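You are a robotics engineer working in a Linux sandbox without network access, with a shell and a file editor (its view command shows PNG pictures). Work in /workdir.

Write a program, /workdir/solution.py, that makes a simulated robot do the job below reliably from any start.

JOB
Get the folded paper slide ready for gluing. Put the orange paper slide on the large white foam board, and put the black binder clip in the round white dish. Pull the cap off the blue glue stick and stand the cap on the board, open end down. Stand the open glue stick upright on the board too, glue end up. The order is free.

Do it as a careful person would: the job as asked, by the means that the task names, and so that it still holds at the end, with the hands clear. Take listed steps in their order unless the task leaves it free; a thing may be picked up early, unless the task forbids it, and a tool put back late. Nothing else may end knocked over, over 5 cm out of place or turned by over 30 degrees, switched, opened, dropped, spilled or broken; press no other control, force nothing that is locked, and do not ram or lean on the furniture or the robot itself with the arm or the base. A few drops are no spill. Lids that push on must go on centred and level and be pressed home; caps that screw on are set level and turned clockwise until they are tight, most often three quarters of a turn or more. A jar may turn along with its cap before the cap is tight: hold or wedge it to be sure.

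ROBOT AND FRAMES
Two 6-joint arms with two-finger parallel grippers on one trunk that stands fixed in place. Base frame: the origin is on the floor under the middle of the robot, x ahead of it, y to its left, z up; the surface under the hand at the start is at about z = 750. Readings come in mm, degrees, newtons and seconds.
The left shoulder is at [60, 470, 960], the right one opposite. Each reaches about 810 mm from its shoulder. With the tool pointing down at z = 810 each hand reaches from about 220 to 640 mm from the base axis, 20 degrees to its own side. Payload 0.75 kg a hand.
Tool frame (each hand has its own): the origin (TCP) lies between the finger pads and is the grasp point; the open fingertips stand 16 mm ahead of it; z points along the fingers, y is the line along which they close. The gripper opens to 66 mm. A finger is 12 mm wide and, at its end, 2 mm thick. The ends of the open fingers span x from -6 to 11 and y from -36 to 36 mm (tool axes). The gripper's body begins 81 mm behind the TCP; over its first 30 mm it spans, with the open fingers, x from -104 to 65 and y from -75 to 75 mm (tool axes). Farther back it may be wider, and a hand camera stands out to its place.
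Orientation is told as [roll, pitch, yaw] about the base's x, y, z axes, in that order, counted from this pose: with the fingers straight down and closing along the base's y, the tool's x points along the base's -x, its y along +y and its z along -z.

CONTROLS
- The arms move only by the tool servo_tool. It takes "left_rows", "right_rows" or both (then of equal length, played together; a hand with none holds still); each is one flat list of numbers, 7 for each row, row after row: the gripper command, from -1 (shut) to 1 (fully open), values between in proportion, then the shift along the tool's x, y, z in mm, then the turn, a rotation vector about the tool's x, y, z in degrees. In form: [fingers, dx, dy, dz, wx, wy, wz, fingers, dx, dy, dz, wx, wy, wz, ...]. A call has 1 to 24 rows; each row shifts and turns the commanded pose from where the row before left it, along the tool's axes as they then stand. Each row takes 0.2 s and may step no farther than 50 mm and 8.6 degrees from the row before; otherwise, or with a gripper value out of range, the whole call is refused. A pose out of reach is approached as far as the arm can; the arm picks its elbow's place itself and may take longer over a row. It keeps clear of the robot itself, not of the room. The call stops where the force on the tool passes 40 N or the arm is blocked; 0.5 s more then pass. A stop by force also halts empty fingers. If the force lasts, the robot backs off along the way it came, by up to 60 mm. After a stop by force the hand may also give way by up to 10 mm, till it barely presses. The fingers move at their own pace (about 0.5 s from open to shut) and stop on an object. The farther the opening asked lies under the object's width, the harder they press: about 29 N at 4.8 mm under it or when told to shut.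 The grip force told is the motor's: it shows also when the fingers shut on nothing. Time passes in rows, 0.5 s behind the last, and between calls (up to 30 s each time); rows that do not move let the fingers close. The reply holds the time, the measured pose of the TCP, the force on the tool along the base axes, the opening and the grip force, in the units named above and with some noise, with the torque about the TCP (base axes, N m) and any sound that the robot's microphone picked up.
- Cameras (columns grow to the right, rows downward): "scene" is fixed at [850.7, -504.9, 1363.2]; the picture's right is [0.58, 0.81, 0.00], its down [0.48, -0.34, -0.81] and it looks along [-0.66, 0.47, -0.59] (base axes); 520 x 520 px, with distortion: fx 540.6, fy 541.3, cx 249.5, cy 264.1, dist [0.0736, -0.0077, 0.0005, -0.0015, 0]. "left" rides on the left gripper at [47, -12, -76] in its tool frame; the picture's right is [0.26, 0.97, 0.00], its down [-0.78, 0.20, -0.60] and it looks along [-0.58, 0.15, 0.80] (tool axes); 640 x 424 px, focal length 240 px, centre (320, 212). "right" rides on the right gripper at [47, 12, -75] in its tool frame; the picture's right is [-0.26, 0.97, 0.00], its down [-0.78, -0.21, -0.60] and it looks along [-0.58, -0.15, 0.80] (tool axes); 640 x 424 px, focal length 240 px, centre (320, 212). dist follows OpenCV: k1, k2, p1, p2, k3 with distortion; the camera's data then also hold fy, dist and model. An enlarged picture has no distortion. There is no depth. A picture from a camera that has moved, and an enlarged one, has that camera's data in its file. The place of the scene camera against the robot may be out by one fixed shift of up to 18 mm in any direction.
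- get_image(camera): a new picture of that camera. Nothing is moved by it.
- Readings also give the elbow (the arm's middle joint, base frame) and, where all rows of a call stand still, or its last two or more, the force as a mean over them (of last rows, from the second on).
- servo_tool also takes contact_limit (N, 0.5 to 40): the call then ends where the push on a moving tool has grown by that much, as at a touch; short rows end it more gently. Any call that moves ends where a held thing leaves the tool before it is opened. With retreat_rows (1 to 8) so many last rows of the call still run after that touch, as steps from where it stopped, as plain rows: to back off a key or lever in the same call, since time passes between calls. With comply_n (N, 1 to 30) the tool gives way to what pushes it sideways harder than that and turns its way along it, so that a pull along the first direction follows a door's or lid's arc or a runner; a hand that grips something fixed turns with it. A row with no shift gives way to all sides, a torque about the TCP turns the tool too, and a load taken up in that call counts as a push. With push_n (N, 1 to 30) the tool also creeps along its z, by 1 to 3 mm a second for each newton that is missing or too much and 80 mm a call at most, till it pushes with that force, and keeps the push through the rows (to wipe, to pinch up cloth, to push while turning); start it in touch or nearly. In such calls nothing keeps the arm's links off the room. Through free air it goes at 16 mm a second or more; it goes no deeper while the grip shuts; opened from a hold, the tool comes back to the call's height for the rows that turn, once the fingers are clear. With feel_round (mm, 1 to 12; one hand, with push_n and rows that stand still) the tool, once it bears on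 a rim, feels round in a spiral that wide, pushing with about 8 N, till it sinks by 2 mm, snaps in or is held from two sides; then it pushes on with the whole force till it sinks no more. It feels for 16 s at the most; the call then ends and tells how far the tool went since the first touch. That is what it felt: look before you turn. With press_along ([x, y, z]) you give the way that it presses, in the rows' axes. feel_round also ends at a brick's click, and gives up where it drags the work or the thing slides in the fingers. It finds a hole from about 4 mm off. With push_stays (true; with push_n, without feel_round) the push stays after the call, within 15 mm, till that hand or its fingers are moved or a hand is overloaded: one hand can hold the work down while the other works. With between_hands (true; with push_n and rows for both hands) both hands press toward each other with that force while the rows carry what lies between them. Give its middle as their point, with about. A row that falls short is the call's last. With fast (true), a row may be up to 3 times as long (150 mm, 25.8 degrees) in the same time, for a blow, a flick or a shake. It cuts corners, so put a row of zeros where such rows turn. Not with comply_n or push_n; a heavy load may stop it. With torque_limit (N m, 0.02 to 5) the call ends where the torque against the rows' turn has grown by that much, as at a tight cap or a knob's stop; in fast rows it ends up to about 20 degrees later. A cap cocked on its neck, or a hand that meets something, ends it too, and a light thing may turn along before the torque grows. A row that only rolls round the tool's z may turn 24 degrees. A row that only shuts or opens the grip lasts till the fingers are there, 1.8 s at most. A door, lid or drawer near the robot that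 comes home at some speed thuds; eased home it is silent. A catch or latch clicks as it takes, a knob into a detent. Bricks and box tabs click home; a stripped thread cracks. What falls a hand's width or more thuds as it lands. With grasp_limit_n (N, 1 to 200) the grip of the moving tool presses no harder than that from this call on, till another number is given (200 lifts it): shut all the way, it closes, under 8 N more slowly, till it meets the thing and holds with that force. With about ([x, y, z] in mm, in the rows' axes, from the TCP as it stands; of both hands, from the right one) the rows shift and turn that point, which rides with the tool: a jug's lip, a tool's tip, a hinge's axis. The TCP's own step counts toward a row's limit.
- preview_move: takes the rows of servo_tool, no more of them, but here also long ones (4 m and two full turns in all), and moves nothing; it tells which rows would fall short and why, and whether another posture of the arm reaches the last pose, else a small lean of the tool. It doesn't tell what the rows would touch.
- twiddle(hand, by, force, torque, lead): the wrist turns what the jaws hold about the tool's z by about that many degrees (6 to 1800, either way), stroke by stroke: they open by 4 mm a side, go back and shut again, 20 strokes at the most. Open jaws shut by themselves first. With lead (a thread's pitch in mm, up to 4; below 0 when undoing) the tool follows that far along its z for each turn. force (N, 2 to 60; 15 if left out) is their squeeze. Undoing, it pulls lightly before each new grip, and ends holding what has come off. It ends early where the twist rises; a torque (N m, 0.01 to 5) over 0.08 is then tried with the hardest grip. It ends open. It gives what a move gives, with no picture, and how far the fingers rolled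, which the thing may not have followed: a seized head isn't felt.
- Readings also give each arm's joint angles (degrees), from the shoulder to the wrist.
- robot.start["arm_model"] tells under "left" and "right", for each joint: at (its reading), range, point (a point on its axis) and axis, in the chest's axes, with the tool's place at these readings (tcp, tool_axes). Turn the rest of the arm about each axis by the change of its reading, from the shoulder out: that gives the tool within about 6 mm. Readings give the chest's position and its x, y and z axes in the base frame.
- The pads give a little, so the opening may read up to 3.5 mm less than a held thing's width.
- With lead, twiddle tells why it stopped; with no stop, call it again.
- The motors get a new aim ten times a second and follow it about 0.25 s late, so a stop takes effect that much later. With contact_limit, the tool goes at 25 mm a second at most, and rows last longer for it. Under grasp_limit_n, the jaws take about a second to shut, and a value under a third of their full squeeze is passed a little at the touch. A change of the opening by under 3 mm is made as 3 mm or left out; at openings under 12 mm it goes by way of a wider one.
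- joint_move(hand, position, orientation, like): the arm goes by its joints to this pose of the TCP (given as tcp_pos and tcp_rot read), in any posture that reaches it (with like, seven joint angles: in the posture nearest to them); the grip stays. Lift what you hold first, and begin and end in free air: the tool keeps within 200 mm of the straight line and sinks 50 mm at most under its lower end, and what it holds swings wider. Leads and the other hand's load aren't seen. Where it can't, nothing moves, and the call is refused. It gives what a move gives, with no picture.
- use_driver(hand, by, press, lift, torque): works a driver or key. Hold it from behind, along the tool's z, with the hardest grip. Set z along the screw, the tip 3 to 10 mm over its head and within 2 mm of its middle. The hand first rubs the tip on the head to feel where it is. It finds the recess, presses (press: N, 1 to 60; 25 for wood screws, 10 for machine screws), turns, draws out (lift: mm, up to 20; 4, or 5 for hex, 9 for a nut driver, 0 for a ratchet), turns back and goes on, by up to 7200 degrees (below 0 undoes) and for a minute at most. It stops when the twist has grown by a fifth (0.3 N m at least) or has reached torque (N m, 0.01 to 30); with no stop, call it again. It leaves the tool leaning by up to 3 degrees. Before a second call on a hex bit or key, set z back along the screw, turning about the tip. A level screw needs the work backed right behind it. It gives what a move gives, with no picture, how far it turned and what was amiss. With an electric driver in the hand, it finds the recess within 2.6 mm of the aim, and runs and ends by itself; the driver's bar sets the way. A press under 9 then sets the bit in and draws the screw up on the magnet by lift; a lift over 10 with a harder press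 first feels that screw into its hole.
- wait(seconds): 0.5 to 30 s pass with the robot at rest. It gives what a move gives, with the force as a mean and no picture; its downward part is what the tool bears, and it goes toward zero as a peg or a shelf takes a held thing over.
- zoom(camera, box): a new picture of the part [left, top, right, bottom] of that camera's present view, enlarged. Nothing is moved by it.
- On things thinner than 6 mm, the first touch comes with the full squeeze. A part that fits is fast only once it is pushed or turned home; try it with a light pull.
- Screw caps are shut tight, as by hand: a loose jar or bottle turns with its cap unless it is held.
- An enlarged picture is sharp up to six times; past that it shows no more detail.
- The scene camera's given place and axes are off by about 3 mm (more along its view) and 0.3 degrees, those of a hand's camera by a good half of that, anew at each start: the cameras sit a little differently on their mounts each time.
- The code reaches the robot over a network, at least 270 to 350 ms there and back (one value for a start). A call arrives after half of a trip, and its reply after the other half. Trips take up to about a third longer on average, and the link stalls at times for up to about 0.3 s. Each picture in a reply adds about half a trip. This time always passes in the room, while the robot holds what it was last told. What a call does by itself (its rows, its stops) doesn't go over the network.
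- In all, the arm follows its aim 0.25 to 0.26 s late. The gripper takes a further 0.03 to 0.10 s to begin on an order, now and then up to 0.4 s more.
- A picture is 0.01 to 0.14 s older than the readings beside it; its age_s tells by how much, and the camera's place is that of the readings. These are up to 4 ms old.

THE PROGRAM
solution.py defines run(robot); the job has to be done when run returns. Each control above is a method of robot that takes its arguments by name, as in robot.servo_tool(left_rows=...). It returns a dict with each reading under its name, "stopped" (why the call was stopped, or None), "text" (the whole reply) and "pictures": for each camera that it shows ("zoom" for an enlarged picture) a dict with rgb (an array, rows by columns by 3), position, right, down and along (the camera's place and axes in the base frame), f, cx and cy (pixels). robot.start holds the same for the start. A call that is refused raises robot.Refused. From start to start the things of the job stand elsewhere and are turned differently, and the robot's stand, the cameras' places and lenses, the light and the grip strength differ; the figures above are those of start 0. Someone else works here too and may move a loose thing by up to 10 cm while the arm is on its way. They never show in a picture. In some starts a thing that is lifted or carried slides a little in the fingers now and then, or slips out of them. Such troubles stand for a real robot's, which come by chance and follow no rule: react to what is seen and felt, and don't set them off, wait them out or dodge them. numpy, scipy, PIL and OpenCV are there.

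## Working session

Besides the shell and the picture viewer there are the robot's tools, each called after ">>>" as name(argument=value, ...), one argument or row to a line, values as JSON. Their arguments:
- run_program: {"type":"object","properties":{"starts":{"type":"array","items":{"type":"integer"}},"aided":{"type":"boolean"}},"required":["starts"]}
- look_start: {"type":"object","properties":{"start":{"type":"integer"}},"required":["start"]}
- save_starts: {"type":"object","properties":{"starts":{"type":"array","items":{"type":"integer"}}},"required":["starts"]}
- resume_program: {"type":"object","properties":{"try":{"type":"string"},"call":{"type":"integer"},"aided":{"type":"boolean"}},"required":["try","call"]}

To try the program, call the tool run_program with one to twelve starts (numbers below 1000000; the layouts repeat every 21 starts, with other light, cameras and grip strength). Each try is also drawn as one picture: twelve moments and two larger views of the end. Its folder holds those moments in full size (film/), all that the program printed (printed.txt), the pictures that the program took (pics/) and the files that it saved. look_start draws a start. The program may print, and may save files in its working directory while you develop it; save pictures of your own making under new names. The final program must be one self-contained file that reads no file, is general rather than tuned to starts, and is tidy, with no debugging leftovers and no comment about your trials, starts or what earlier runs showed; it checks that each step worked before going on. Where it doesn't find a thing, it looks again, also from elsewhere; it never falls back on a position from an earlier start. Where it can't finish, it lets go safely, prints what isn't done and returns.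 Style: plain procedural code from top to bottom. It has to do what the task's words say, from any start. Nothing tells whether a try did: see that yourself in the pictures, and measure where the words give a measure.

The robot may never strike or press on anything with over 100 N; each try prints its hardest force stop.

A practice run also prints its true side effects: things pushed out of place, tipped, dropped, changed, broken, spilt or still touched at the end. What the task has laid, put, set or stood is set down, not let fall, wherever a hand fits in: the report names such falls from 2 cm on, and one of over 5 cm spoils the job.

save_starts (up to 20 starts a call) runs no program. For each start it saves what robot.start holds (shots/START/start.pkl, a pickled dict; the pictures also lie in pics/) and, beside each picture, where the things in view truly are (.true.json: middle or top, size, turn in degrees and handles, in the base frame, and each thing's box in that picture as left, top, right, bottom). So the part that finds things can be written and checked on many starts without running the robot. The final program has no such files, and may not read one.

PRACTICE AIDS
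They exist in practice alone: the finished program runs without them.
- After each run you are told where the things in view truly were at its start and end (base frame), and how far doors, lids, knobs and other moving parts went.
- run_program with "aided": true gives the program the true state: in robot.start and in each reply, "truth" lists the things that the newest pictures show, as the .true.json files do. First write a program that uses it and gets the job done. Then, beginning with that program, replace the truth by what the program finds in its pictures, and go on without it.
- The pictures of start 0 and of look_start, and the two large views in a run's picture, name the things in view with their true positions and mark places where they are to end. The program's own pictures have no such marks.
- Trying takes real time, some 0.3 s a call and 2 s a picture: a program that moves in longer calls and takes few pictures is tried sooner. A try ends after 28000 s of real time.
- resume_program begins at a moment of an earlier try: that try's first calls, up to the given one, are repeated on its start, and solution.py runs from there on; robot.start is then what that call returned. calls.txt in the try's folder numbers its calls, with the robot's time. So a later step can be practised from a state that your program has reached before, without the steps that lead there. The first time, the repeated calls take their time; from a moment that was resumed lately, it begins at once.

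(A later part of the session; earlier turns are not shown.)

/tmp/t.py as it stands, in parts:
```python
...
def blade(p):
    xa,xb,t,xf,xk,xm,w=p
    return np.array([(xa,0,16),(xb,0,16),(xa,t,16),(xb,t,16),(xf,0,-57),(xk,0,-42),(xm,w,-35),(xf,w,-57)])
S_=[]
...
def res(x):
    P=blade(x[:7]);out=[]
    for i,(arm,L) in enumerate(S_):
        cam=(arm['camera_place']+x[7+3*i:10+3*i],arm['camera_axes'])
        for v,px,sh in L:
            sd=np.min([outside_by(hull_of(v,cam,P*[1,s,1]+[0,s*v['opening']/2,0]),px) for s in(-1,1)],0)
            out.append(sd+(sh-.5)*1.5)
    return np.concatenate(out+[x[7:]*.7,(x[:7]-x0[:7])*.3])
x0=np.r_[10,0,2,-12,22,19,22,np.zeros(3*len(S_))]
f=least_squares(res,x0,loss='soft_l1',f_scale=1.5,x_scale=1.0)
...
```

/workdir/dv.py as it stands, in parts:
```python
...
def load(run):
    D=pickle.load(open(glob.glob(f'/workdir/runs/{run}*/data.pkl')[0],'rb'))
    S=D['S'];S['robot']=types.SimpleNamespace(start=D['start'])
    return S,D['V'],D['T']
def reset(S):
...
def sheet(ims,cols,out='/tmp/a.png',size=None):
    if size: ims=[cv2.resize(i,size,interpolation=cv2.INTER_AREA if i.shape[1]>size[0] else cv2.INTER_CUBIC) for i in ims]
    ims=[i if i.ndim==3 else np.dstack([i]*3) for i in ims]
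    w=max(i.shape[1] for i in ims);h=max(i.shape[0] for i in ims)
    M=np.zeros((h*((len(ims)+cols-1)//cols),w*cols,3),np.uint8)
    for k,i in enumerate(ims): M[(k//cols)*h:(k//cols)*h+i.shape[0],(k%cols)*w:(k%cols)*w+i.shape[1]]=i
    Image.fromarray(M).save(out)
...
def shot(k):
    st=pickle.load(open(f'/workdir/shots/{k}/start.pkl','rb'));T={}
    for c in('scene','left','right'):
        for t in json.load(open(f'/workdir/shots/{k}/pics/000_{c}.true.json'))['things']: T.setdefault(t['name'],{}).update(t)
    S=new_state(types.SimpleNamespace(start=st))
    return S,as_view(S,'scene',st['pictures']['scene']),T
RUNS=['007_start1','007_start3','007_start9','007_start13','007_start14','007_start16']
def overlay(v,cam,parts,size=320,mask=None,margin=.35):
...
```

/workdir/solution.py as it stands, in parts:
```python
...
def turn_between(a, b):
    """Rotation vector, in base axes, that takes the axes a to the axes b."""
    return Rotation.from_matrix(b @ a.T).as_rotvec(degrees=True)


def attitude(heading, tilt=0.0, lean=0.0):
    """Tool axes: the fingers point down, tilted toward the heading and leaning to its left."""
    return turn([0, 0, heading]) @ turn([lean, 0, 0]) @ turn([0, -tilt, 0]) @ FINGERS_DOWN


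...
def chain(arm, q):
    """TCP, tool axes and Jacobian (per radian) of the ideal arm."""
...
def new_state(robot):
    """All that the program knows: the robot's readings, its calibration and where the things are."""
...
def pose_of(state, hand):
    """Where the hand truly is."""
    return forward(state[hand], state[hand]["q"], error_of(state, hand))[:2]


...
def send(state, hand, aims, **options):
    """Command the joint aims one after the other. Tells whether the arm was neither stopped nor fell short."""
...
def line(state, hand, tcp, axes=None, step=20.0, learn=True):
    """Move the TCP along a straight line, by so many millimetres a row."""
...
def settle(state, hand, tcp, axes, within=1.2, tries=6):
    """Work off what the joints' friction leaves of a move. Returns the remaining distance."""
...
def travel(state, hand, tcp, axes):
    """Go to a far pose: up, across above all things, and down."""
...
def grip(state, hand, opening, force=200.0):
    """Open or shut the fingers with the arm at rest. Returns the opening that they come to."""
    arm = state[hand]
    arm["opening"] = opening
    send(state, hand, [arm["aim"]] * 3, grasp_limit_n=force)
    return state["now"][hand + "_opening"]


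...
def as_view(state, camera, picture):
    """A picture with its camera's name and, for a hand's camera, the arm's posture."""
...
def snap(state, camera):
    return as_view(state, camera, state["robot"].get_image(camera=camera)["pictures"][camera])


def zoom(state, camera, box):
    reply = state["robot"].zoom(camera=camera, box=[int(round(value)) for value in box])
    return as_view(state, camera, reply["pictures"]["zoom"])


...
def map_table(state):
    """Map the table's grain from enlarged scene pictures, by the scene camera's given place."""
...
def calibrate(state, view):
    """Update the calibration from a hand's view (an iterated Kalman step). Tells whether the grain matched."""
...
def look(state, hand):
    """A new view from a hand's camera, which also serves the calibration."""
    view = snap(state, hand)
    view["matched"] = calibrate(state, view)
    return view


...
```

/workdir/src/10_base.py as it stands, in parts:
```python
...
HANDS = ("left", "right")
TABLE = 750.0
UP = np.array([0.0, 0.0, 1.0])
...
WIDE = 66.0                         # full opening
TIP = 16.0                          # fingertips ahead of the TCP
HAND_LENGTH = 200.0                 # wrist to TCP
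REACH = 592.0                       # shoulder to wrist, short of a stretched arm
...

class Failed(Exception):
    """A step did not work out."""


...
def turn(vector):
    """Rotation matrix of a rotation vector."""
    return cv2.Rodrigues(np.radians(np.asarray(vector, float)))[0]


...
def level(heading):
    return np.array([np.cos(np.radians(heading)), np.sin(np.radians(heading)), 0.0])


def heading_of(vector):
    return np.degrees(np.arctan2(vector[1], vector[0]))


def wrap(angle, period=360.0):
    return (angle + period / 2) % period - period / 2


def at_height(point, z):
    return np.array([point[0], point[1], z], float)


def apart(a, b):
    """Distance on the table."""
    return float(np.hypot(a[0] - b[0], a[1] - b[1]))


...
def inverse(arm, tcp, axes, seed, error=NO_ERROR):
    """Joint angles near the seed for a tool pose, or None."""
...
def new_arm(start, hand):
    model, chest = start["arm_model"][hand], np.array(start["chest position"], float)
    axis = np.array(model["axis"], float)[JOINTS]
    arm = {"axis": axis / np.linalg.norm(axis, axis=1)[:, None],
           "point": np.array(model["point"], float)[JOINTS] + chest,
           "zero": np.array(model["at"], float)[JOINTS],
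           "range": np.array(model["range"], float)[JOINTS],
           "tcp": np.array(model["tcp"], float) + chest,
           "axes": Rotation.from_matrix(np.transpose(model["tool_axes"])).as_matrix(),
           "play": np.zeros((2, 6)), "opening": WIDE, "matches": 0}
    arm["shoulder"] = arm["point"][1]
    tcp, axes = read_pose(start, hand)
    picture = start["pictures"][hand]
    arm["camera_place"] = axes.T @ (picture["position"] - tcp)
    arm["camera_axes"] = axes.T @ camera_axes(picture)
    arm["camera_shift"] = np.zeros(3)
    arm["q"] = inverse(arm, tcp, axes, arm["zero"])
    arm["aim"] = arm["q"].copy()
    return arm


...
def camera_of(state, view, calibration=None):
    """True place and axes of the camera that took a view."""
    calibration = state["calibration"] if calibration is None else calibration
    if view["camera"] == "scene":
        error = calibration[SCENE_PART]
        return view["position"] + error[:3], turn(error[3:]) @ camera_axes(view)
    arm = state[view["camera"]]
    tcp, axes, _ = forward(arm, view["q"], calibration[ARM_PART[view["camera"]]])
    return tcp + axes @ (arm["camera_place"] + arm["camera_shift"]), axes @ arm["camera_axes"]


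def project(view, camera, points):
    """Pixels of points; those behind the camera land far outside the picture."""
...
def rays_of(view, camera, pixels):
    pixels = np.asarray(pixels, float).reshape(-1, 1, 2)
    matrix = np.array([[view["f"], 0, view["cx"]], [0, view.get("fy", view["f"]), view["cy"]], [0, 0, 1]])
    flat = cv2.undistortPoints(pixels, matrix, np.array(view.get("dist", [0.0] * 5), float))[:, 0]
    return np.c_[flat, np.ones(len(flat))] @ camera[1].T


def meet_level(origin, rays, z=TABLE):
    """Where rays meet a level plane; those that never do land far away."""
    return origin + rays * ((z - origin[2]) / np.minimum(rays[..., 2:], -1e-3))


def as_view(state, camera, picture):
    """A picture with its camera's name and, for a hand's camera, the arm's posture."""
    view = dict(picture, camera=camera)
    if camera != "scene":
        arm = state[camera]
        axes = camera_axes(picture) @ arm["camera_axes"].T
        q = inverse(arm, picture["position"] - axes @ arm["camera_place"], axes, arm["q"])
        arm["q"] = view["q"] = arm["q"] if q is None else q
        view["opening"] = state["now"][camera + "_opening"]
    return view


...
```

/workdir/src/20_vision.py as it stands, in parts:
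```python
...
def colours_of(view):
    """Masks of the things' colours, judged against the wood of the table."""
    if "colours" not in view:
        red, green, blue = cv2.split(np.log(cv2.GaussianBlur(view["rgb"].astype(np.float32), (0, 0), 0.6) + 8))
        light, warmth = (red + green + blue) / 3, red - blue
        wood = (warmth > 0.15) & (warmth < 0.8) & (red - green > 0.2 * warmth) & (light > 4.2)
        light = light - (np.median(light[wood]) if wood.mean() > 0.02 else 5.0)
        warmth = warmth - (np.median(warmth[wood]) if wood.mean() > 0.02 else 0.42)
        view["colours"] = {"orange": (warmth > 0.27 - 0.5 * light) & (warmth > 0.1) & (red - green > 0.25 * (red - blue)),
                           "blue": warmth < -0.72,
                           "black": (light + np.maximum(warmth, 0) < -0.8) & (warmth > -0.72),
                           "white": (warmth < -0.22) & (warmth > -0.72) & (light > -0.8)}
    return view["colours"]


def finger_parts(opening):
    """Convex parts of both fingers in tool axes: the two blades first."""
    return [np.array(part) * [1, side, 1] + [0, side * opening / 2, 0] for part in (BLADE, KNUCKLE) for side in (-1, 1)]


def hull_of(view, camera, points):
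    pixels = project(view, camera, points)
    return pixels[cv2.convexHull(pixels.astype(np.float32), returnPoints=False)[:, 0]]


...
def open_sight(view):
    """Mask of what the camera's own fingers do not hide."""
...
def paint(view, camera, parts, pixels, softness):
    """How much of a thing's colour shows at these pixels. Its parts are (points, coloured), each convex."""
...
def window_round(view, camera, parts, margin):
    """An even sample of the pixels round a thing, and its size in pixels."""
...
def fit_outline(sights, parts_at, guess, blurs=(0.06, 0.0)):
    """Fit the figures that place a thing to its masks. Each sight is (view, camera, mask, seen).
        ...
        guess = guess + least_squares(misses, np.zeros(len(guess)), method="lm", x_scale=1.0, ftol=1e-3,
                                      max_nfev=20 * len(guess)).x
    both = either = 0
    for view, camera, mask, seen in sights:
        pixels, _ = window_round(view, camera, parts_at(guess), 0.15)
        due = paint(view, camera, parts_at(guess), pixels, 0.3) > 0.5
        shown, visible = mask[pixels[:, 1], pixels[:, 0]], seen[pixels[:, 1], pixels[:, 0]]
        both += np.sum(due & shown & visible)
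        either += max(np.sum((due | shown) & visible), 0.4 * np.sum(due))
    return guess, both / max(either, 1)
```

```bash
cd /workdir && sed -i 's/    xa,xb,t,xf,xk,xm,w=p/    xa,xb,t,xf,xk,xm,w,zt,d0,d1=list(p)+[16,0,0][len(p)-7:]/; s/return np.array(\[(xa,0,16),(xb,0,16),(xa,t,16),(xb,t,16),(xf,0,-57),(xk,0,-42),(xm,w,-35),(xf,w,-57)\])/return np.array([(xa,d0,zt),(xb,d0,zt),(xa,d0+t,zt),(xb,d0+t,zt),(xf,d1,-57),(xk,d1,-42),(xm,w,-35),(xf,w,-57)])/; s/x\[:7\]/x[:10]/g; s/x0\[:7\]/x0[:10]/; s/x\[7+3\*i:10+3\*i\]/x[10+3*i:13+3*i]/; s/x\[7:\]/x[10:]/g; s/19,22,np.zeros/19,22,16,0,0,np.zeros/' /tmp/t.py && cat >> /tmp/t.py <<'E'
ims=[]
for i in (0,1,2,3,6,7):
    arm,L=S_[i];v=L[0][0];cam=(arm['camera_place']+f.x[10+3*i:13+3*i],arm['camera_axes'])
    k=3.5;M=np.array([[k,0,-190*k],[0,k,-120*k]])
    im=cv2.warpAffine((255*(v['rgb']/255.)**0.6).astype(np.uint8),M,(900,350),flags=cv2.INTER_CUBIC)
    for s in(-1,1): cv2.polylines(im,[np.int32((hull_of(v,cam,blade(f.x[:10])*[1,s,1]+[0,s*v['opening']/2,0])@M[:,:2].T+M[:,2])*8)],True,(255,0,0),1,cv2.LINE_AA,3)
    ims.append(im)
sheet(ims[:4],2)
E
python3 /tmp/t.py
```

```text
[  9.26  -1.33  -0.   -25.75  21.85  19.77  24.3   18.02   0.44   6.55] [0.45 1.07 5.24]
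[[ 1.68  1.69 -1.83  0.79  0.07 -2.75]
 [ 0.69 -1.23  0.7   2.62 -0.28 -0.04]
 [ 0.86  1.18  0.82 -0.15 -0.57  0.62]
 [ 1.78  0.39 -2.97  2.98  0.49 -1.62]
 [ 0.05 -0.06  0.89  0.63 -1.51  0.33]
 [ 0.56 -1.34  1.58  2.46  0.65 -2.11]]
[[ 47.13 -11.8  -75.12  46.63  12.94 -76.19]
 [ 46.66 -12.24 -75.44  46.7   12.67 -76.22]
 [ 46.59 -12.24 -75.27  46.81  12.89 -75.81]
 [ 46.63 -12.23 -75.11  46.58  12.68 -76.19]
 [ 47.54 -11.76 -75.27  46.91  13.15 -76.44]
 [ 46.94 -11.99 -75.52  46.68  13.15 -76.25]]
```

View /tmp/a.png

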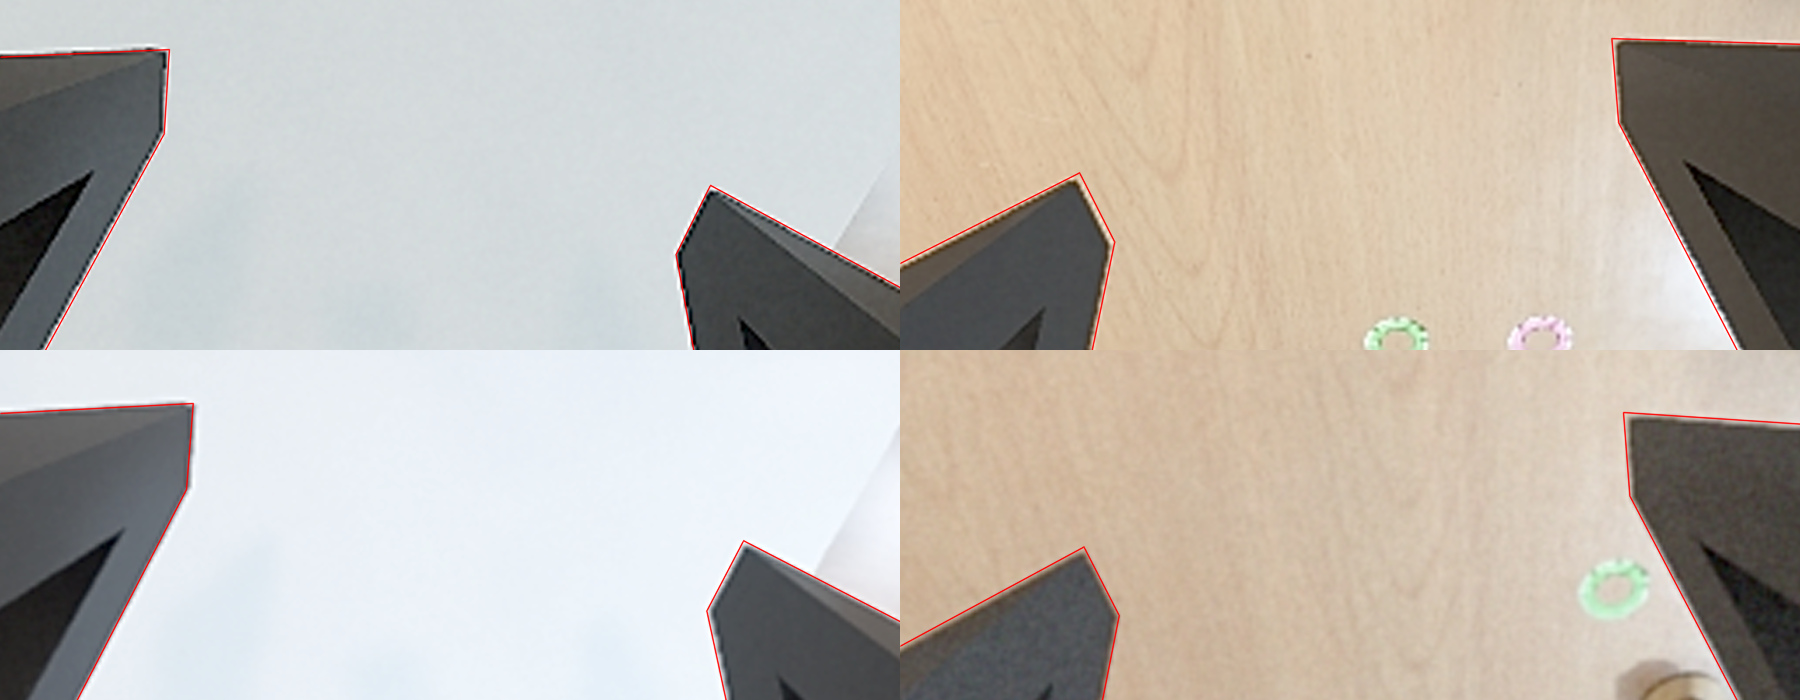

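```bash
cd /workdir && python3 - <<'E'
s=open('src/10_base.py').read()
s=s.replace('''TIP = 16.0                          # fingertips ahead of the TCP
''','''TIP = 18.0                          # fingertips ahead of the TCP
''')
s=s.replace('''

class Failed''','''
# The corners of a shut finger's two convex parts, in tool axes.
BLADE = [(8, 0.4, 18.5), (-2.6, 0.4, 18.5), (-27, 6.5, -56.5), (20.6, 6.5, -41.5), (18.5, 24.3, -34.5), (-27, 24, -56.5)]
KNUCKLE = [(x, y, z) for x, z in ((22, -40), (30, -47), (29, -58), (24, -72), (-27, -72), (-27, -56)) for y in (5, 24)]


class Failed''')
s=s.replace('''    arm["camera_shift"] = np.zeros(3)
''','')
s=s.replace('''(arm["camera_place"] + arm["camera_shift"]), axes''','''(arm["camera_place"] + arm["camera_shift"]), axes''')
s=s.replace('''    arm["q"] = inverse(arm, tcp, axes, arm["zero"])''','''    arm["camera_shift"] = np.zeros(3)
    arm["q"] = inverse(arm, tcp, axes, arm["zero"])''')
s=s.replace('''        view["opening"] = state["now"][camera + "_opening"]
''','''        view["opening"] = state["now"][camera + "_opening"]
        view["mount"] = (arm["camera_place"] + arm["camera_shift"], arm["camera_axes"])
''')
open('src/10_base.py','w').write(s)
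s=open('dv.py').read()
s=s.replace("    return S,D['V'],D['T']","    for v in D['V']:\n        if v['camera']!='scene': v.setdefault('mount',(S[v['camera']]['camera_place'],S[v['camera']]['camera_axes']))\n    return S,D['V'],D['T']")
open('dv.py','w').write(s)
E
cat > /tmp/t.py <<'E'
exec(open('dv.py').read())
def shape(p):
    x0,x1,w,wt,hw,h,b0,b1,hb,wt1=p
    ramp=[(x,s*y,z) for s in(-1,1) for x,y,z in((x0,w,0),(x0-hw*.15,wt,hw),(x1,w,h),(x1-hw*.15,wt1,h+hw))]
    acc=[(x,s*w,z) for s in(-1,1) for x,z in((b0,0),(b1,0),(b0,hb),(b1-2,hb))]
    return [np.array(ramp),np.array(acc)]
D=[]
for run in RUNS:
    S,V,T=load(run);c=np.array(T['paper slide']['centre']);L=[]
    for v in V:
        if v['camera']=='scene' or not v.get('matched'): continue
        cam=camera_of(S,v,v['cal'] if 'cal' in v else None)
        if v['tag'] in('slide','clip','stick') and np.linalg.norm(cam[0]-c)<300:
            px=project(v,cam,c).astype(int)
            if 0<px[0]<640 and 0<px[1]<424 and open_sight(v)[px[1],px[0]]: L.append((v,cam,colours_of(v)['orange'],open_sight(v)))
    D.append((L,np.r_[c[:2],-22.]))
p=np.array([-65,52,13.5,19,8,18,46,58,18,19.])
def parts(p,g): return [(P@turn([0,0,g[2]]).T+[g[0],g[1],750],1) for P in shape(p)]
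for it in range(3):
    G=[]
    for L,g in D:
        g2,sc=fit_outline(L,lambda g:parts(p,g),g);g[:]=g2;print(len(L),g,round(sc,3),end=' | ')
    print()
    samples=[]
    for L,g in D:
        for v,cam,m,seen in L:
            px,size=window_round(v,cam,parts(p,g),.2);px=px[seen[px[:,1],px[:,0]]];e=paint(v,cam,parts(p,g),px,3);px=px[(e>.02)&(e<.98)];px=px[::len(px)//700+1]
            samples.append((v,cam,px,cv2.GaussianBlur(m.astype(np.float32),(0,0),1.2)[px[:,1],px[:,0]],g))
    f=least_squares(lambda q:np.concatenate([paint(v,cam,parts(q,g),px,1.2)-sh for v,cam,px,sh,g in samples]+[.05*(q-p)]),p,method='lm',x_scale=1.0);p=f.x;print(p)
ims=[overlay(v,cam,parts(p,g),mask=m,size=380,margin=.1) for L,g in D for v,cam,m,s in L]
sheet(ims[::2][:15],5)
E
time python3 /tmp/t.py
```

```text
4 [557.31  15.95 -23.36] 0.914 | 5 [501.39 115.96 -23.15] 0.881 | 3 [498.44 116.4  -23.68] 0.94 | 3 [496.92  62.4  -23.67] 0.947 | 3 [501.49 115.74 -23.52] 0.926 | 5 [505.5   16.29 -23.14] 0.903 | 
[-63.59  35.8   14.27  19.6    8.22  16.47  42.03  58.06  14.79  18.98]
4 [556.53  16.36 -23.21] 0.951 | 5 [500.96 116.28 -22.92] 0.934 | 3 [500.33 115.61 -23.48] 0.98 | 3 [498.97  61.49 -23.57] 0.985 | 3 [501.64 115.75 -23.32] 0.977 | 5 [505.39  16.71 -22.49] 0.95 | 
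[-63.28  35.65  14.14  19.6    8.45  15.86  41.69  56.5   16.15  19.01]
4 [556.33  16.5  -23.15] 0.949 | 5 [500.96 116.27 -22.9 ] 0.939 | 3 [500.41 115.56 -23.49] 0.981 | 3 [499.02  61.49 -23.55] 0.986 | 3 [501.67 115.74 -23.29] 0.977 | 5 [505.35  16.74 -22.49] 0.949 | 
[-63.17  35.54  14.14  19.6    8.46  15.9   41.53  56.01  16.73  19.  ]
real	0m6.834s
user	0m8.533s
sys	0m0.184s
```

View /tmp/a.png

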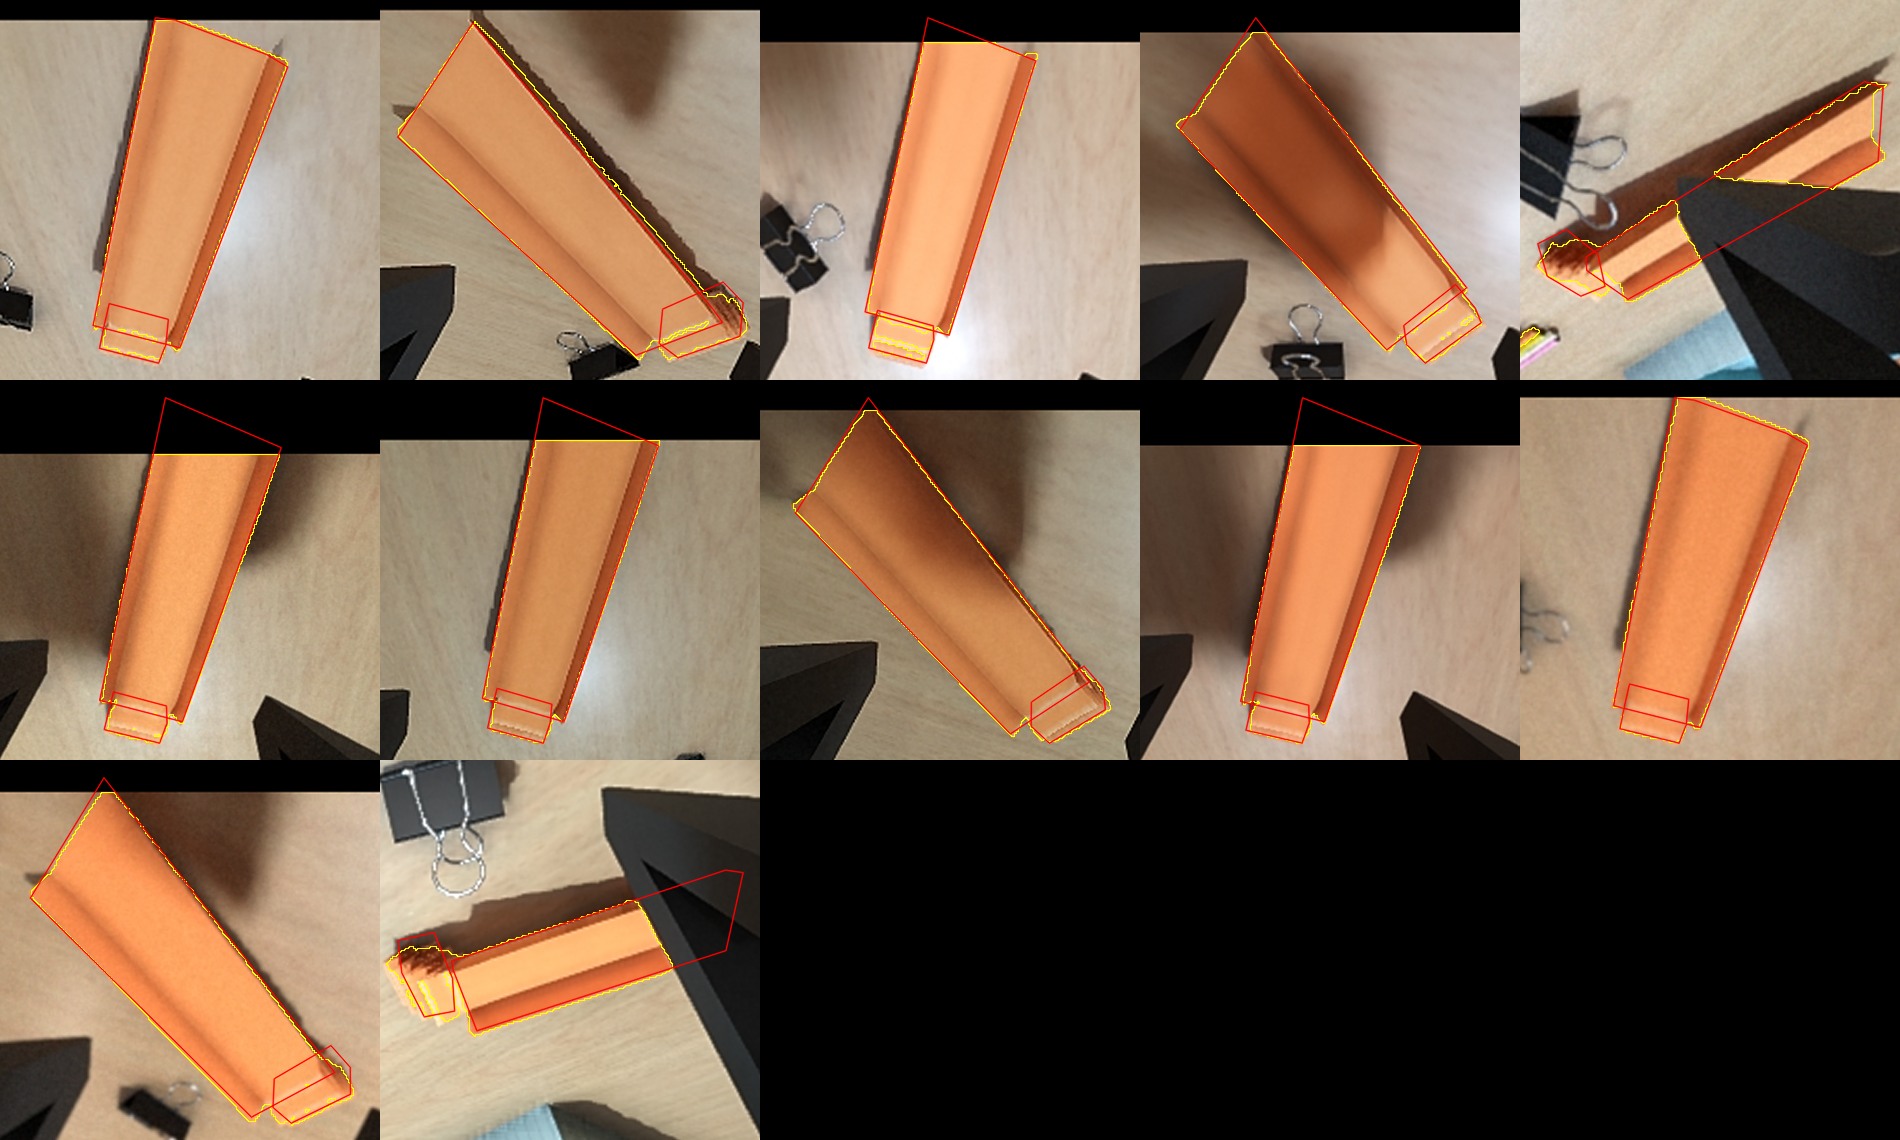

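```bash
cd /workdir && cat > src/25_things.py <<'E'


# ---------------------------------------------------------------- the things

def drum(radius, low, high, top_radius=None):
    ring = np.array([level(angle) for angle in range(0, 360, 15)])
    return np.vstack([ring * radius + low * UP, ring * (top_radius or radius) + high * UP])


def mirrored(corners):
    return np.array([(x, side * y, z) for x, y, z in corners for side in (-1, 1)], float)


# Each thing's colour and its convex parts (corners, coloured), measured from the middle of its foot.
TUBE = [(drum(10, 0, 12), False), (drum(10, 12, 17), True), (drum(10, 17, 53), False)]
SHAPES = {
    "board": ("white", [(mirrored([(x, 120, z) for x in (-85, 85) for z in (0, 5)]), True)]),
    "dish": ("white", [(drum(42, 0, 46, 44.5), True)]),
    "slide": ("orange", [(mirrored([(-63, 14, 0), (-64.5, 19.5, 8.5), (36, 14, 16), (34.5, 19, 24.5)]), True),
                         (mirrored([(36, 14, 16), (46, 14, 0), (58, 14, 0), (57, 14, 16)]), True)]),
    "clip": ("black", [(mirrored([(-9.5, 16, 1), (-9.5, 16, 2.5), (9.5, 16, 1), (7.5, 16, 14)]), True)]),
    "shut stick": ("blue", TUBE + [(drum(10.2, 53, 83, 10.5), True)]),
}
YAWS = {"board": (0, 45, 90, 135), "slide": range(0, 360, 30), "clip": range(0, 360, 45)}
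WORK_BOX = (200, 680, -460, 400)


def placed(name, point, axes):
    return [(corners @ axes.T + point, coloured) for corners, coloured in SHAPES[name][1]]


def ground_at(state, name, point):
    """Height of what a thing rests on at this place."""
    board, dish = state["places"].get("board"), state["places"].get("dish")
    if name != "board" and board is not None and np.all(np.abs((point - board[0]) @ board[1])[:2] < [85, 120]):
        return TABLE + 5
    if name == "clip" and dish is not None and apart(point, dish[0]) < 40:
        return TABLE + 4
    return TABLE


def sight_of(state, view, name):
    """What a view shows of a thing's colour, and where it can tell."""
    colours, colour = colours_of(view), SHAPES[name][0]
    seen = open_sight(view)
    if colour == "white":
        seen = seen & ~(colours["blue"] | colours["black"] | colours["orange"])
    mask = colours[colour] & seen
    if colour == "black":
        mask = cv2.morphologyEx(mask.astype(np.uint8), cv2.MORPH_CLOSE, np.ones((5, 5), np.uint8)) > 0
    return view, camera_of(state, view), mask, seen


def fit_resting(state, sights, name, point, yaw, blurs=(0.06, 0.0)):
    """Fit a thing that rests near a point. Returns its place (point, axes) and the overlap."""
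    z = ground_at(state, name, point)

    def place(figures):
        return at_height(figures, z), turn([0, 0, figures[2] if name in YAWS else 0])

    figures = np.array([point[0], point[1], yaw][:3 if name in YAWS else 2], float)
    figures, overlap = fit_outline(sights, lambda guess: placed(name, *place(guess)), figures, blurs)
    return place(figures), overlap


def spot(state, view, name, near=None, within=130.0):
    """The best fit of a thing in a view, anywhere on the table or near a point: its place and the overlap."""
    sight = view, camera, mask, seen = sight_of(state, view, name)
    body = max((corners for corners, coloured in SHAPES[name][1] if coloured), key=lambda c: np.prod(np.ptp(c, axis=0)))
    solid = cv2.morphologyEx(mask.astype(np.uint8), cv2.MORPH_OPEN, np.ones((3, 3), np.uint8))
    _, _, stats, middles = cv2.connectedComponentsWithStats(solid)
    best = (None, 0.0)
    for area, middle in zip(stats[1:, cv2.CC_STAT_AREA], middles[1:]):
        point = meet_level(camera[0], rays_of(view, camera, middle)[0], TABLE + body[:, 2].mean())
        inside = WORK_BOX[0] < point[0] < WORK_BOX[1] and WORK_BOX[2] < point[1] < WORK_BOX[3]
        if area < 25 or not inside or (near is not None and apart(point, near) > within):
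            continue
        due = cv2.contourArea(hull_of(view, camera, body + at_height(point, TABLE)).astype(np.float32))
        if not 0.3 * due < area < 2.5 * due:
            continue
        starts = [(at_height(point, TABLE), yaw) for yaw in YAWS.get(name, (0,))]
        starts.sort(key=lambda start: -fit_resting(state, [sight], name, *start, blurs=())[1])
        fits = [fit_resting(state, [sight], name, *start) for start in starts[:4]]
        best = max([best] + fits, key=lambda fit: fit[1])
    return best
E
cat > /tmp/t.py <<'E'
exec(open('dv.py').read())
N={'board':'foam base board','dish':'ramekin','slide':'paper slide','clip':'binder clip','shut stick':'glue stick cap'}
for k in range(20):
    S,v,T=shot(k);t=time.time();out=[]
    for n,m in N.items():
        p,sc=spot(S,v,n)
        if m not in T: out.append(f'{n[:5]} notruth {sc:.2f}');continue
        if p is None: out.append(f'{n[:5]} NONE              ');continue
        yaw={'slide':-23,'board':0}.get(n,T[m].get('yaw',0))
        out.append(f"{n[:5]} {sc:.2f} {apart(p[0],T[m]['centre']):3.0f}"+(f" {wrap(heading_of(p[1][:,0])-yaw,180 if n=='board' else 360):4.0f}" if n in YAWS else ''))
    print(k,' | '.join(out),'%.1fs'%(time.time()-t))
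E
time python3 /tmp/t.py
```

```text
0 board 0.94  10   -0 | dish 0.88  13 | slide 0.87  13   -0 | clip 0.92  12   -1 | shut  0.88  11 0.5s
1 board 0.91  17   -0 | dish 0.91  16 | slide 0.92  15   -1 | clip 0.84  12  180 | shut  0.87  14 0.3s
2 board 0.99   7   -0 | dish 0.96  10 | slide 0.96   8   -1 | clip 0.86  11  179 | shut  0.88   9 0.3s
3 board 0.67  27   45 | dish 0.74   8 | slide 0.95   4   -0 | clip 0.85   3   -1 | shut  0.76   5 0.4s
4 board 0.97   6    0 | dish 0.93   8 | slide 0.94   7    0 | clip 0.90   9  179 | shut  0.82   8 0.4s
5 board 0.95  12    0 | dish 0.93  10 | slide 0.93  11   -0 | clip 0.90   9 -179 | shut  0.92   9 0.4s
6 board 0.97  17    0 | dish 0.94  18 | slide 0.82  18    0 | clip 0.89  16    2 | shut  0.87  17 0.3s
7 board 0.96   1    0 | dish 0.95   4 | slide 0.89   2   -1 | clip 0.89   2   -1 | shut  0.81   1 0.4s
8 board 0.95  14    0 | dish 0.95  11 | slide 0.95  13    0 | clip 0.91  12   -1 | shut  0.82  12 0.4s
9 board 0.72  14    0 | dish 0.77  10 | slide 0.94  12   -0 | clip notruth 0.82 | shut  0.75  11 0.3s
10 board 0.72  22   34 | dish 0.77 347 | slide 0.96  12   -1 | clip 0.83   9  174 | shut  0.75   6 0.4s
11 board 0.96   7   -0 | dish 0.77   5 | slide 0.90   9    1 | clip 0.91   9   -0 | shut  0.88   9 0.4s
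12 board 0.96  15   -0 | dish 0.87 298 | slide 0.90  15    1 | clip 0.88  12  178 | shut  0.81  15 0.4s
13 board 0.67  40  -82 | dish 0.90   8 | slide 0.97   8   -0 | clip 0.81   6  173 | shut  0.70   8 0.3s
14 board 0.98  11    0 | dish 0.81  20 | slide 0.90  10   -2 | clip 0.86  12    4 | shut  0.84  13 0.3s
15 board 0.95   4    0 | dish 0.92   5 | slide 0.92   5    0 | clip 0.95   5    2 | shut  0.93   5 0.4s
16 board 0.96   4    0 | dish 0.89 579 | slide 0.89   4    1 | clip 0.81   6 -180 | shut  0.82   4 0.4s
17 board 0.93   7    0 | dish 0.88   8 | slide 0.91   7   -1 | clip 0.86   9   -5 | shut  0.93   7 0.3s
18 board 0.94   9    0 | dish 0.95   8 | slide 0.94  10   -0 | clip 0.92   8   -2 | shut  0.89   8 0.3s
19 board 0.97   4    0 | dish 0.95   6 | slide 0.66   5    1 | clip 0.93   6   -0 | shut  0.93   5 0.4s
real	0m7.787s
user	0m9.432s
sys	0m0.160s
```

```bash
cd /workdir && cat > /tmp/t.py <<'E'
exec(open('dv.py').read())
ims=[];ims2=[]
for k in (3,10,13,12,16,19):
    S,v,T=shot(k)
    red, green, blue = cv2.split(np.log(cv2.GaussianBlur(v["rgb"].astype(np.float32), (0, 0), 0.6) + 8))
    c=colours_of(v);im=v['rgb']//2
    for n,col in dict(white=(255,255,255),orange=(255,120,0),blue=(0,0,255)).items(): im[c[n]]=col
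    ims.append(im[130:]);w=red-blue
    ims2.append(cv2.applyColorMap(np.uint8(np.clip((w+.2)*300,0,255)),cv2.COLORMAP_TURBO)[130:,:,::-1])
sheet(ims[:3]+ims2[:3]+ims[3:],3,size=(480,360))
E
time python3 /tmp/t.py
```

```text
real	0m1.036s
user	0m1.138s
sys	0m0.056s
```

View /tmp/a.png

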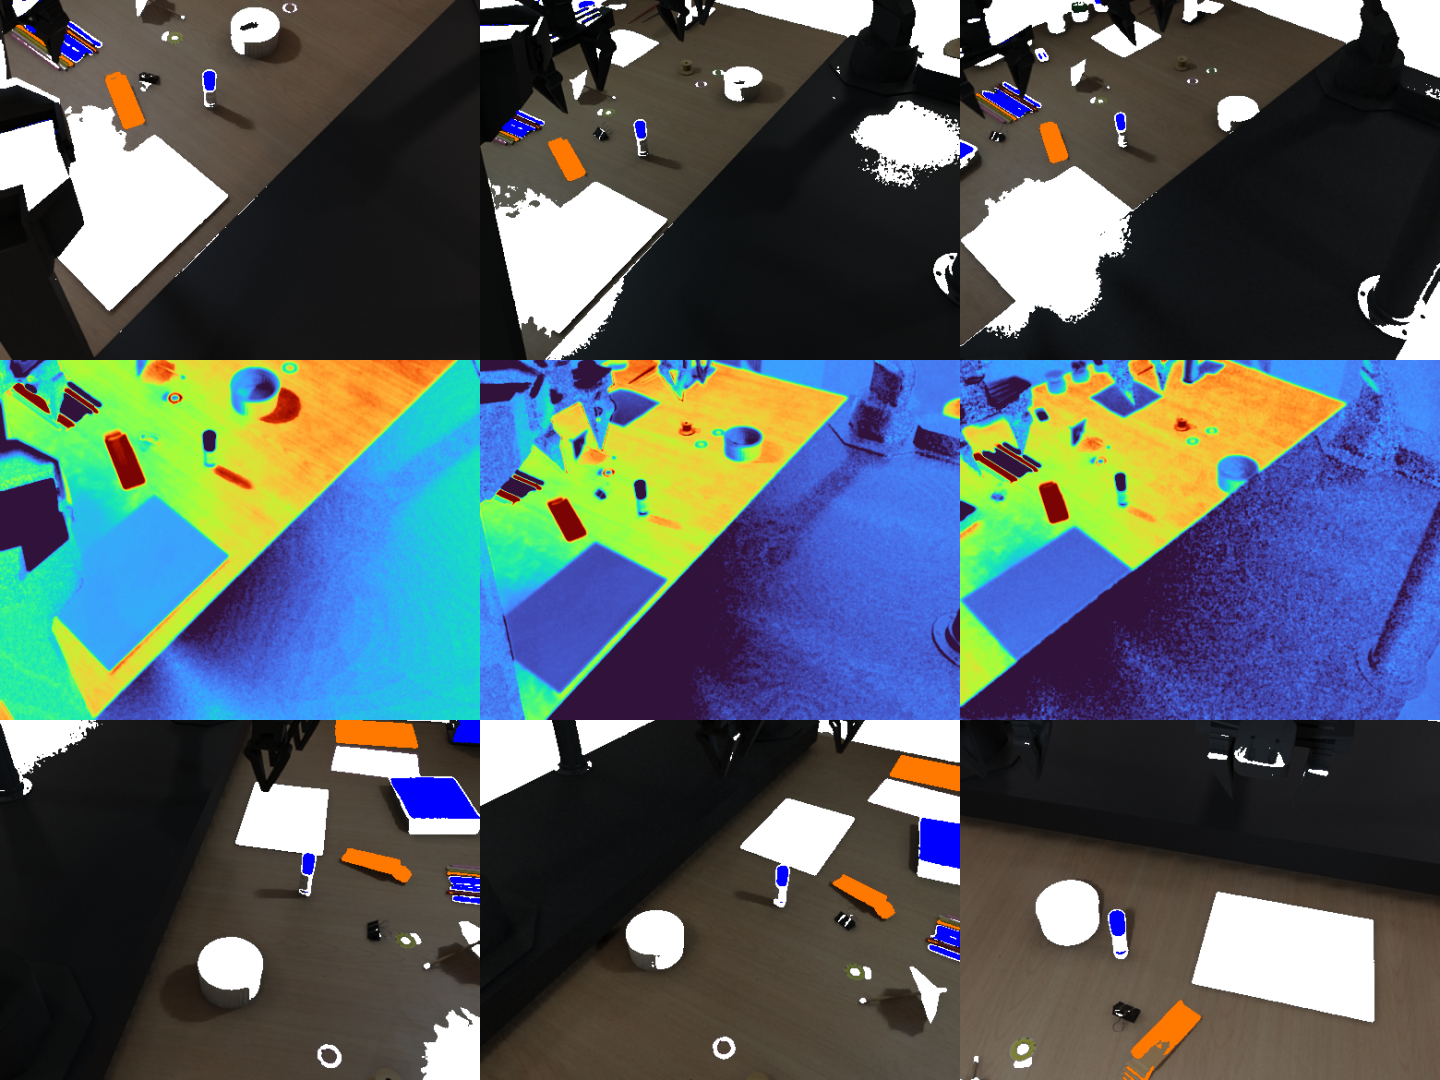

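```bash
cd /workdir && python3 - <<'E'
s=open('src/20_vision.py').read()
a=s.index('        view["colours"] = {');b=s.index('    return view["colours"]')
s=s[:a]+'''        view["colours"] = {"orange": (warmth > np.maximum(0.27 - 0.6 * light, 0.07)) & (red - green > 0.25 * (red - blue)),
                           "blue": warmth < -0.72,
                           "black": (light + np.maximum(warmth, 0) < -0.8) & (warmth > -0.72),
                           "pale": (warmth < -0.22) & (warmth > -0.72) & (light > -0.8),
                           "white": (warmth < -0.32) & (warmth > -0.72) & (light > -0.4),
                           "dim": light < -0.5}
'''+s[b:]
s=s.replace("0.4 * np.sum(due))","0.5 * np.sum(due))")
open('src/20_vision.py','w').write(s)
s=open('src/25_things.py').read()
s=s.replace('"dish": ("white"','"dish": ("pale"')
s=s.replace('''    if colour == "white":
        seen = seen & ~(colours["blue"] | colours["black"] | colours["orange"])
''','''    if name == "board":
        seen = seen & (colours["white"] | ~(colours["pale"] | colours["black"]))
''')
open('src/25_things.py','w').write(s)
E
cat >> src/20_vision.py <<'E'


def fit_fingers(state, hand, views):
    """Find how far a hand's camera sits from its given place, by where the open fingertips show."""
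    view = views[0]
    mask = np.all([colours_of(other)["dim"] for other in views], axis=0)
    tips = np.zeros(mask.shape, np.uint8)
    for blade in finger_parts(view["opening"])[:2]:
        cv2.fillConvexPoly(tips, np.int32(hull_of(view, view["mount"], 0.6 * blade[:2].mean(0) + 0.4 * blade)), 1)
    seen = cv2.dilate(tips, np.ones((21, 21), np.uint8)) > 0
    solid = cv2.morphologyEx(mask.astype(np.uint8), cv2.MORPH_CLOSE, np.ones((15, 15), np.uint8)) > 0

    def blades(shift):
        return [(blade - shift, True) for blade in finger_parts(view["opening"])[:2]]

    shift, _ = fit_outline([(view, view["mount"], solid, seen)], blades, np.zeros(3), (0.02, 0.0))
    if np.linalg.norm(shift) < 7:
        state[hand]["camera_shift"] = shift
    return shift
E
cat > /tmp/t2.py <<'E'
exec(open('dv.py').read())
ims=[]
for run in RUNS:
    S,V,T=load(run)
    for h in HANDS:
        vs=[v for v in V if v['camera']==h and v['tag'] in('start','park')]
        print(fit_fingers(S,h,vs)+[1.25,0,-.5],end=' ')
    print()
E
python3 /tmp/t2.py; cat > /tmp/t.py <<'E'
exec(open('dv.py').read())
N={'board':'foam base board','dish':'ramekin','slide':'paper slide','clip':'binder clip','shut stick':'glue stick cap'}
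for k in range(20):
    S,v,T=shot(k);t=time.time();out=[]
    for n,m in N.items():
        p,sc=spot(S,v,n)
        if m not in T: out.append(f'{n[:5]} notruth {sc:.2f}');continue
        if p is None: out.append(f'{n[:5]} NONE              ');continue
        yaw={'slide':-23,'board':0}.get(n,T[m].get('yaw',0))
        if sc<.8 or apart(p[0],T[m]['centre'])>20:out.append(f"{n[:5]} {sc:.2f} {apart(p[0],T[m]['centre']):3.0f}"+(f" {wrap(heading_of(p[1][:,0])-yaw,180 if n=='board' else 360):4.0f}" if n in YAWS else ''))
    if out:print(k,' | '.join(out))
E
python3 /tmp/t.py
```

```text
[ 1.54  2.11 -2.25] [ 0.14 -0.13 -1.72] 
[ 0.43 -1.33  1.04] [ 2.51 -0.61  1.53] 
[0.56 1.3  1.24] [-0.83 -0.76  1.47] 
[ 1.41  0.42 -2.73] [3.49 0.21 0.52] 
[-0.49 -0.01  1.31] [ 0.27 -1.98  0.87] 
[ 0.18 -1.32  2.41] [ 2.29  0.51 -1.09] 
3 board 0.79   8   -1 | dish 0.71   8 | shut  0.76   5
9 dish 0.75  10 | clip notruth 0.82 | shut  0.75  11
10 dish 0.72 344 | shut  0.75   6
11 dish 0.77   5
12 dish 0.87 298
13 dish 0.72  13 | shut  0.70   8
14 dish 0.80  20
17 dish 0.77   8
19 slide 0.75   5    1
```

```bash
cd /workdir && cat > build.sh <<'E'
#!/bin/bash
cat src/[0-9]*.py ${1:+src/$1} > solution.py
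E
chmod +x build.sh && cat > src/dev_pull.py <<'E'


import pickle
PAD=np.array([3,0,8.0])
def run(robot):
    np.set_printoptions(precision=1,suppress=True,linewidth=200)
    S=new_state(robot);V=[]
    try: job(S,robot,V)
    finally: pickle.dump(dict(V=[{k:x for k,x in v.items() if k!='colours'} for v in V],T={},start=dict(robot.start),S={k:v for k,v in S.items() if k!='robot'}),open('data.pkl','wb'))
def job(S,robot,V):
    map_table(S)
    scene=as_view(S,'scene',robot.start['pictures']['scene'])
    park={'left':([280,440,1000],-10),'right':([280,-440,1000],10)}
    def shot(h,tag,cal=True):
        v=look(S,h) if cal else snap(S,h);v.update(tag=tag,cal=S['calibration'].copy());V.append(v)
        if cal and not v['matched']: print(tag,h,'unmatched')
        return v
    for h in HANDS:
        v0=as_view(S,h,robot.start['pictures'][h])
        travel(S,h,np.array(park[h][0],float),attitude(park[h][1]));v1=snap(S,h)
        print(h,fit_fingers(S,h,[v0,v1]),calibrate(S,v0),calibrate(S,v1))
    for n in('board','shut stick'): S['places'][n]=spot(S,scene,n)[0]
    def truth():
        r=robot.get_image(camera='scene')
        print('   truth',[(t['name'],t['centre'],t.get('tilt')) for t in r.get('truth',[]) if t['name'].startswith('glue stick')])
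    def hover(h,R,z,back):
        p=S['places']['shut stick'][0];P=p+z*UP-R@PAD-back*R[:,2]
        (travel if back>100 else line)(S,h,P,R);settle(S,h,P,R)
        v=shot(h,'stick');pl,sc=spot(S,v,'shut stick',p);print(h,back,pl[0],'%.2f'%sc);S['places']['shut stick']=pl
    def take(h,R,z):
        grip(S,h,50)
        hover(h,R,z,110);hover(h,R,z,45)
        P=S['places']['shut stick'][0]+z*UP-R@PAD
        line(S,h,P,R,step=10);e=settle(S,h,P,R);shot(h,'around',False)
        o=grip(S,h,0);print('settle %.1f'%e,'opening',o,S['now'][h+'_gripper_force'],'moved',pose_of(S,h)[0]-P);shot(h,'held',False)
    travel(S,'left',S['places']['board'][0]+[-30,20,210],attitude(0));v=shot('left','board');S['places']['board'],sc=spot(S,v,'board');print('board',S['places']['board'][0],sc)
    L=attitude(-90,45);R=attitude(90,57)
    take('left',L,75)
    here=pose_of(S,'left')[0];foot=S['places']['shut stick'][0];off=here-foot
    line(S,'left',here+15*UP,L,step=8);truth()
    goal=S['places']['board'][0]+[0,-75,5]
    line(S,'left',goal+off+10*UP,L,step=15);settle(S,'left',goal+off+8*UP,L);shot('left','held',False);truth()
    line(S,'left',goal+off-1.5*UP,L,step=3,learn=False);print(pose_of(S,'left')[0]-goal-off,S['now']['left_contact_force'])
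    grip(S,'left',50);truth()
    line(S,'left',pose_of(S,'left')[0]-110*L[:,2],L);S['places']['shut stick']=(goal,np.eye(3))
    take('right',R,33);truth()
    take('left',L,75);truth()
    p0={h:pose_of(S,h) for h in HANDS};arm=S['left']
    tcp,axes,_=chain(arm,arm['aim'])
    for k in range(1,22):
        q=inverse(arm,tcp+k*4*UP,axes,arm['aim']);ok=send(S,'left',[q,q])
        print(k*4,*[f"{h[0]} d{pose_of(S,h)[0]-p0[h][0]} r{turn_between(p0[h][1],pose_of(S,h)[1])} F{S['now'][h+'_contact_force'][2]} o{S['now'][h+'_opening']}" for h in HANDS])
        gap=(pose_of(S,'left')[0]-p0['left'][0]-pose_of(S,'right')[0]+p0['right'][0])[2]
        if k%3==0: shot('right','pull',False)
        if gap>35 or not ok: break
    truth();shot('right','open',False);shot('left','open',False)
    px=project(scene,camera_of(S,scene),goal+60*UP);V.append(dict(zoom(S,'scene',[px[0]-60,px[1]-60,px[0]+60,px[1]+60]),tag='zoom'))
E
./build.sh dev_pull.py
```

```text
(no output)
```

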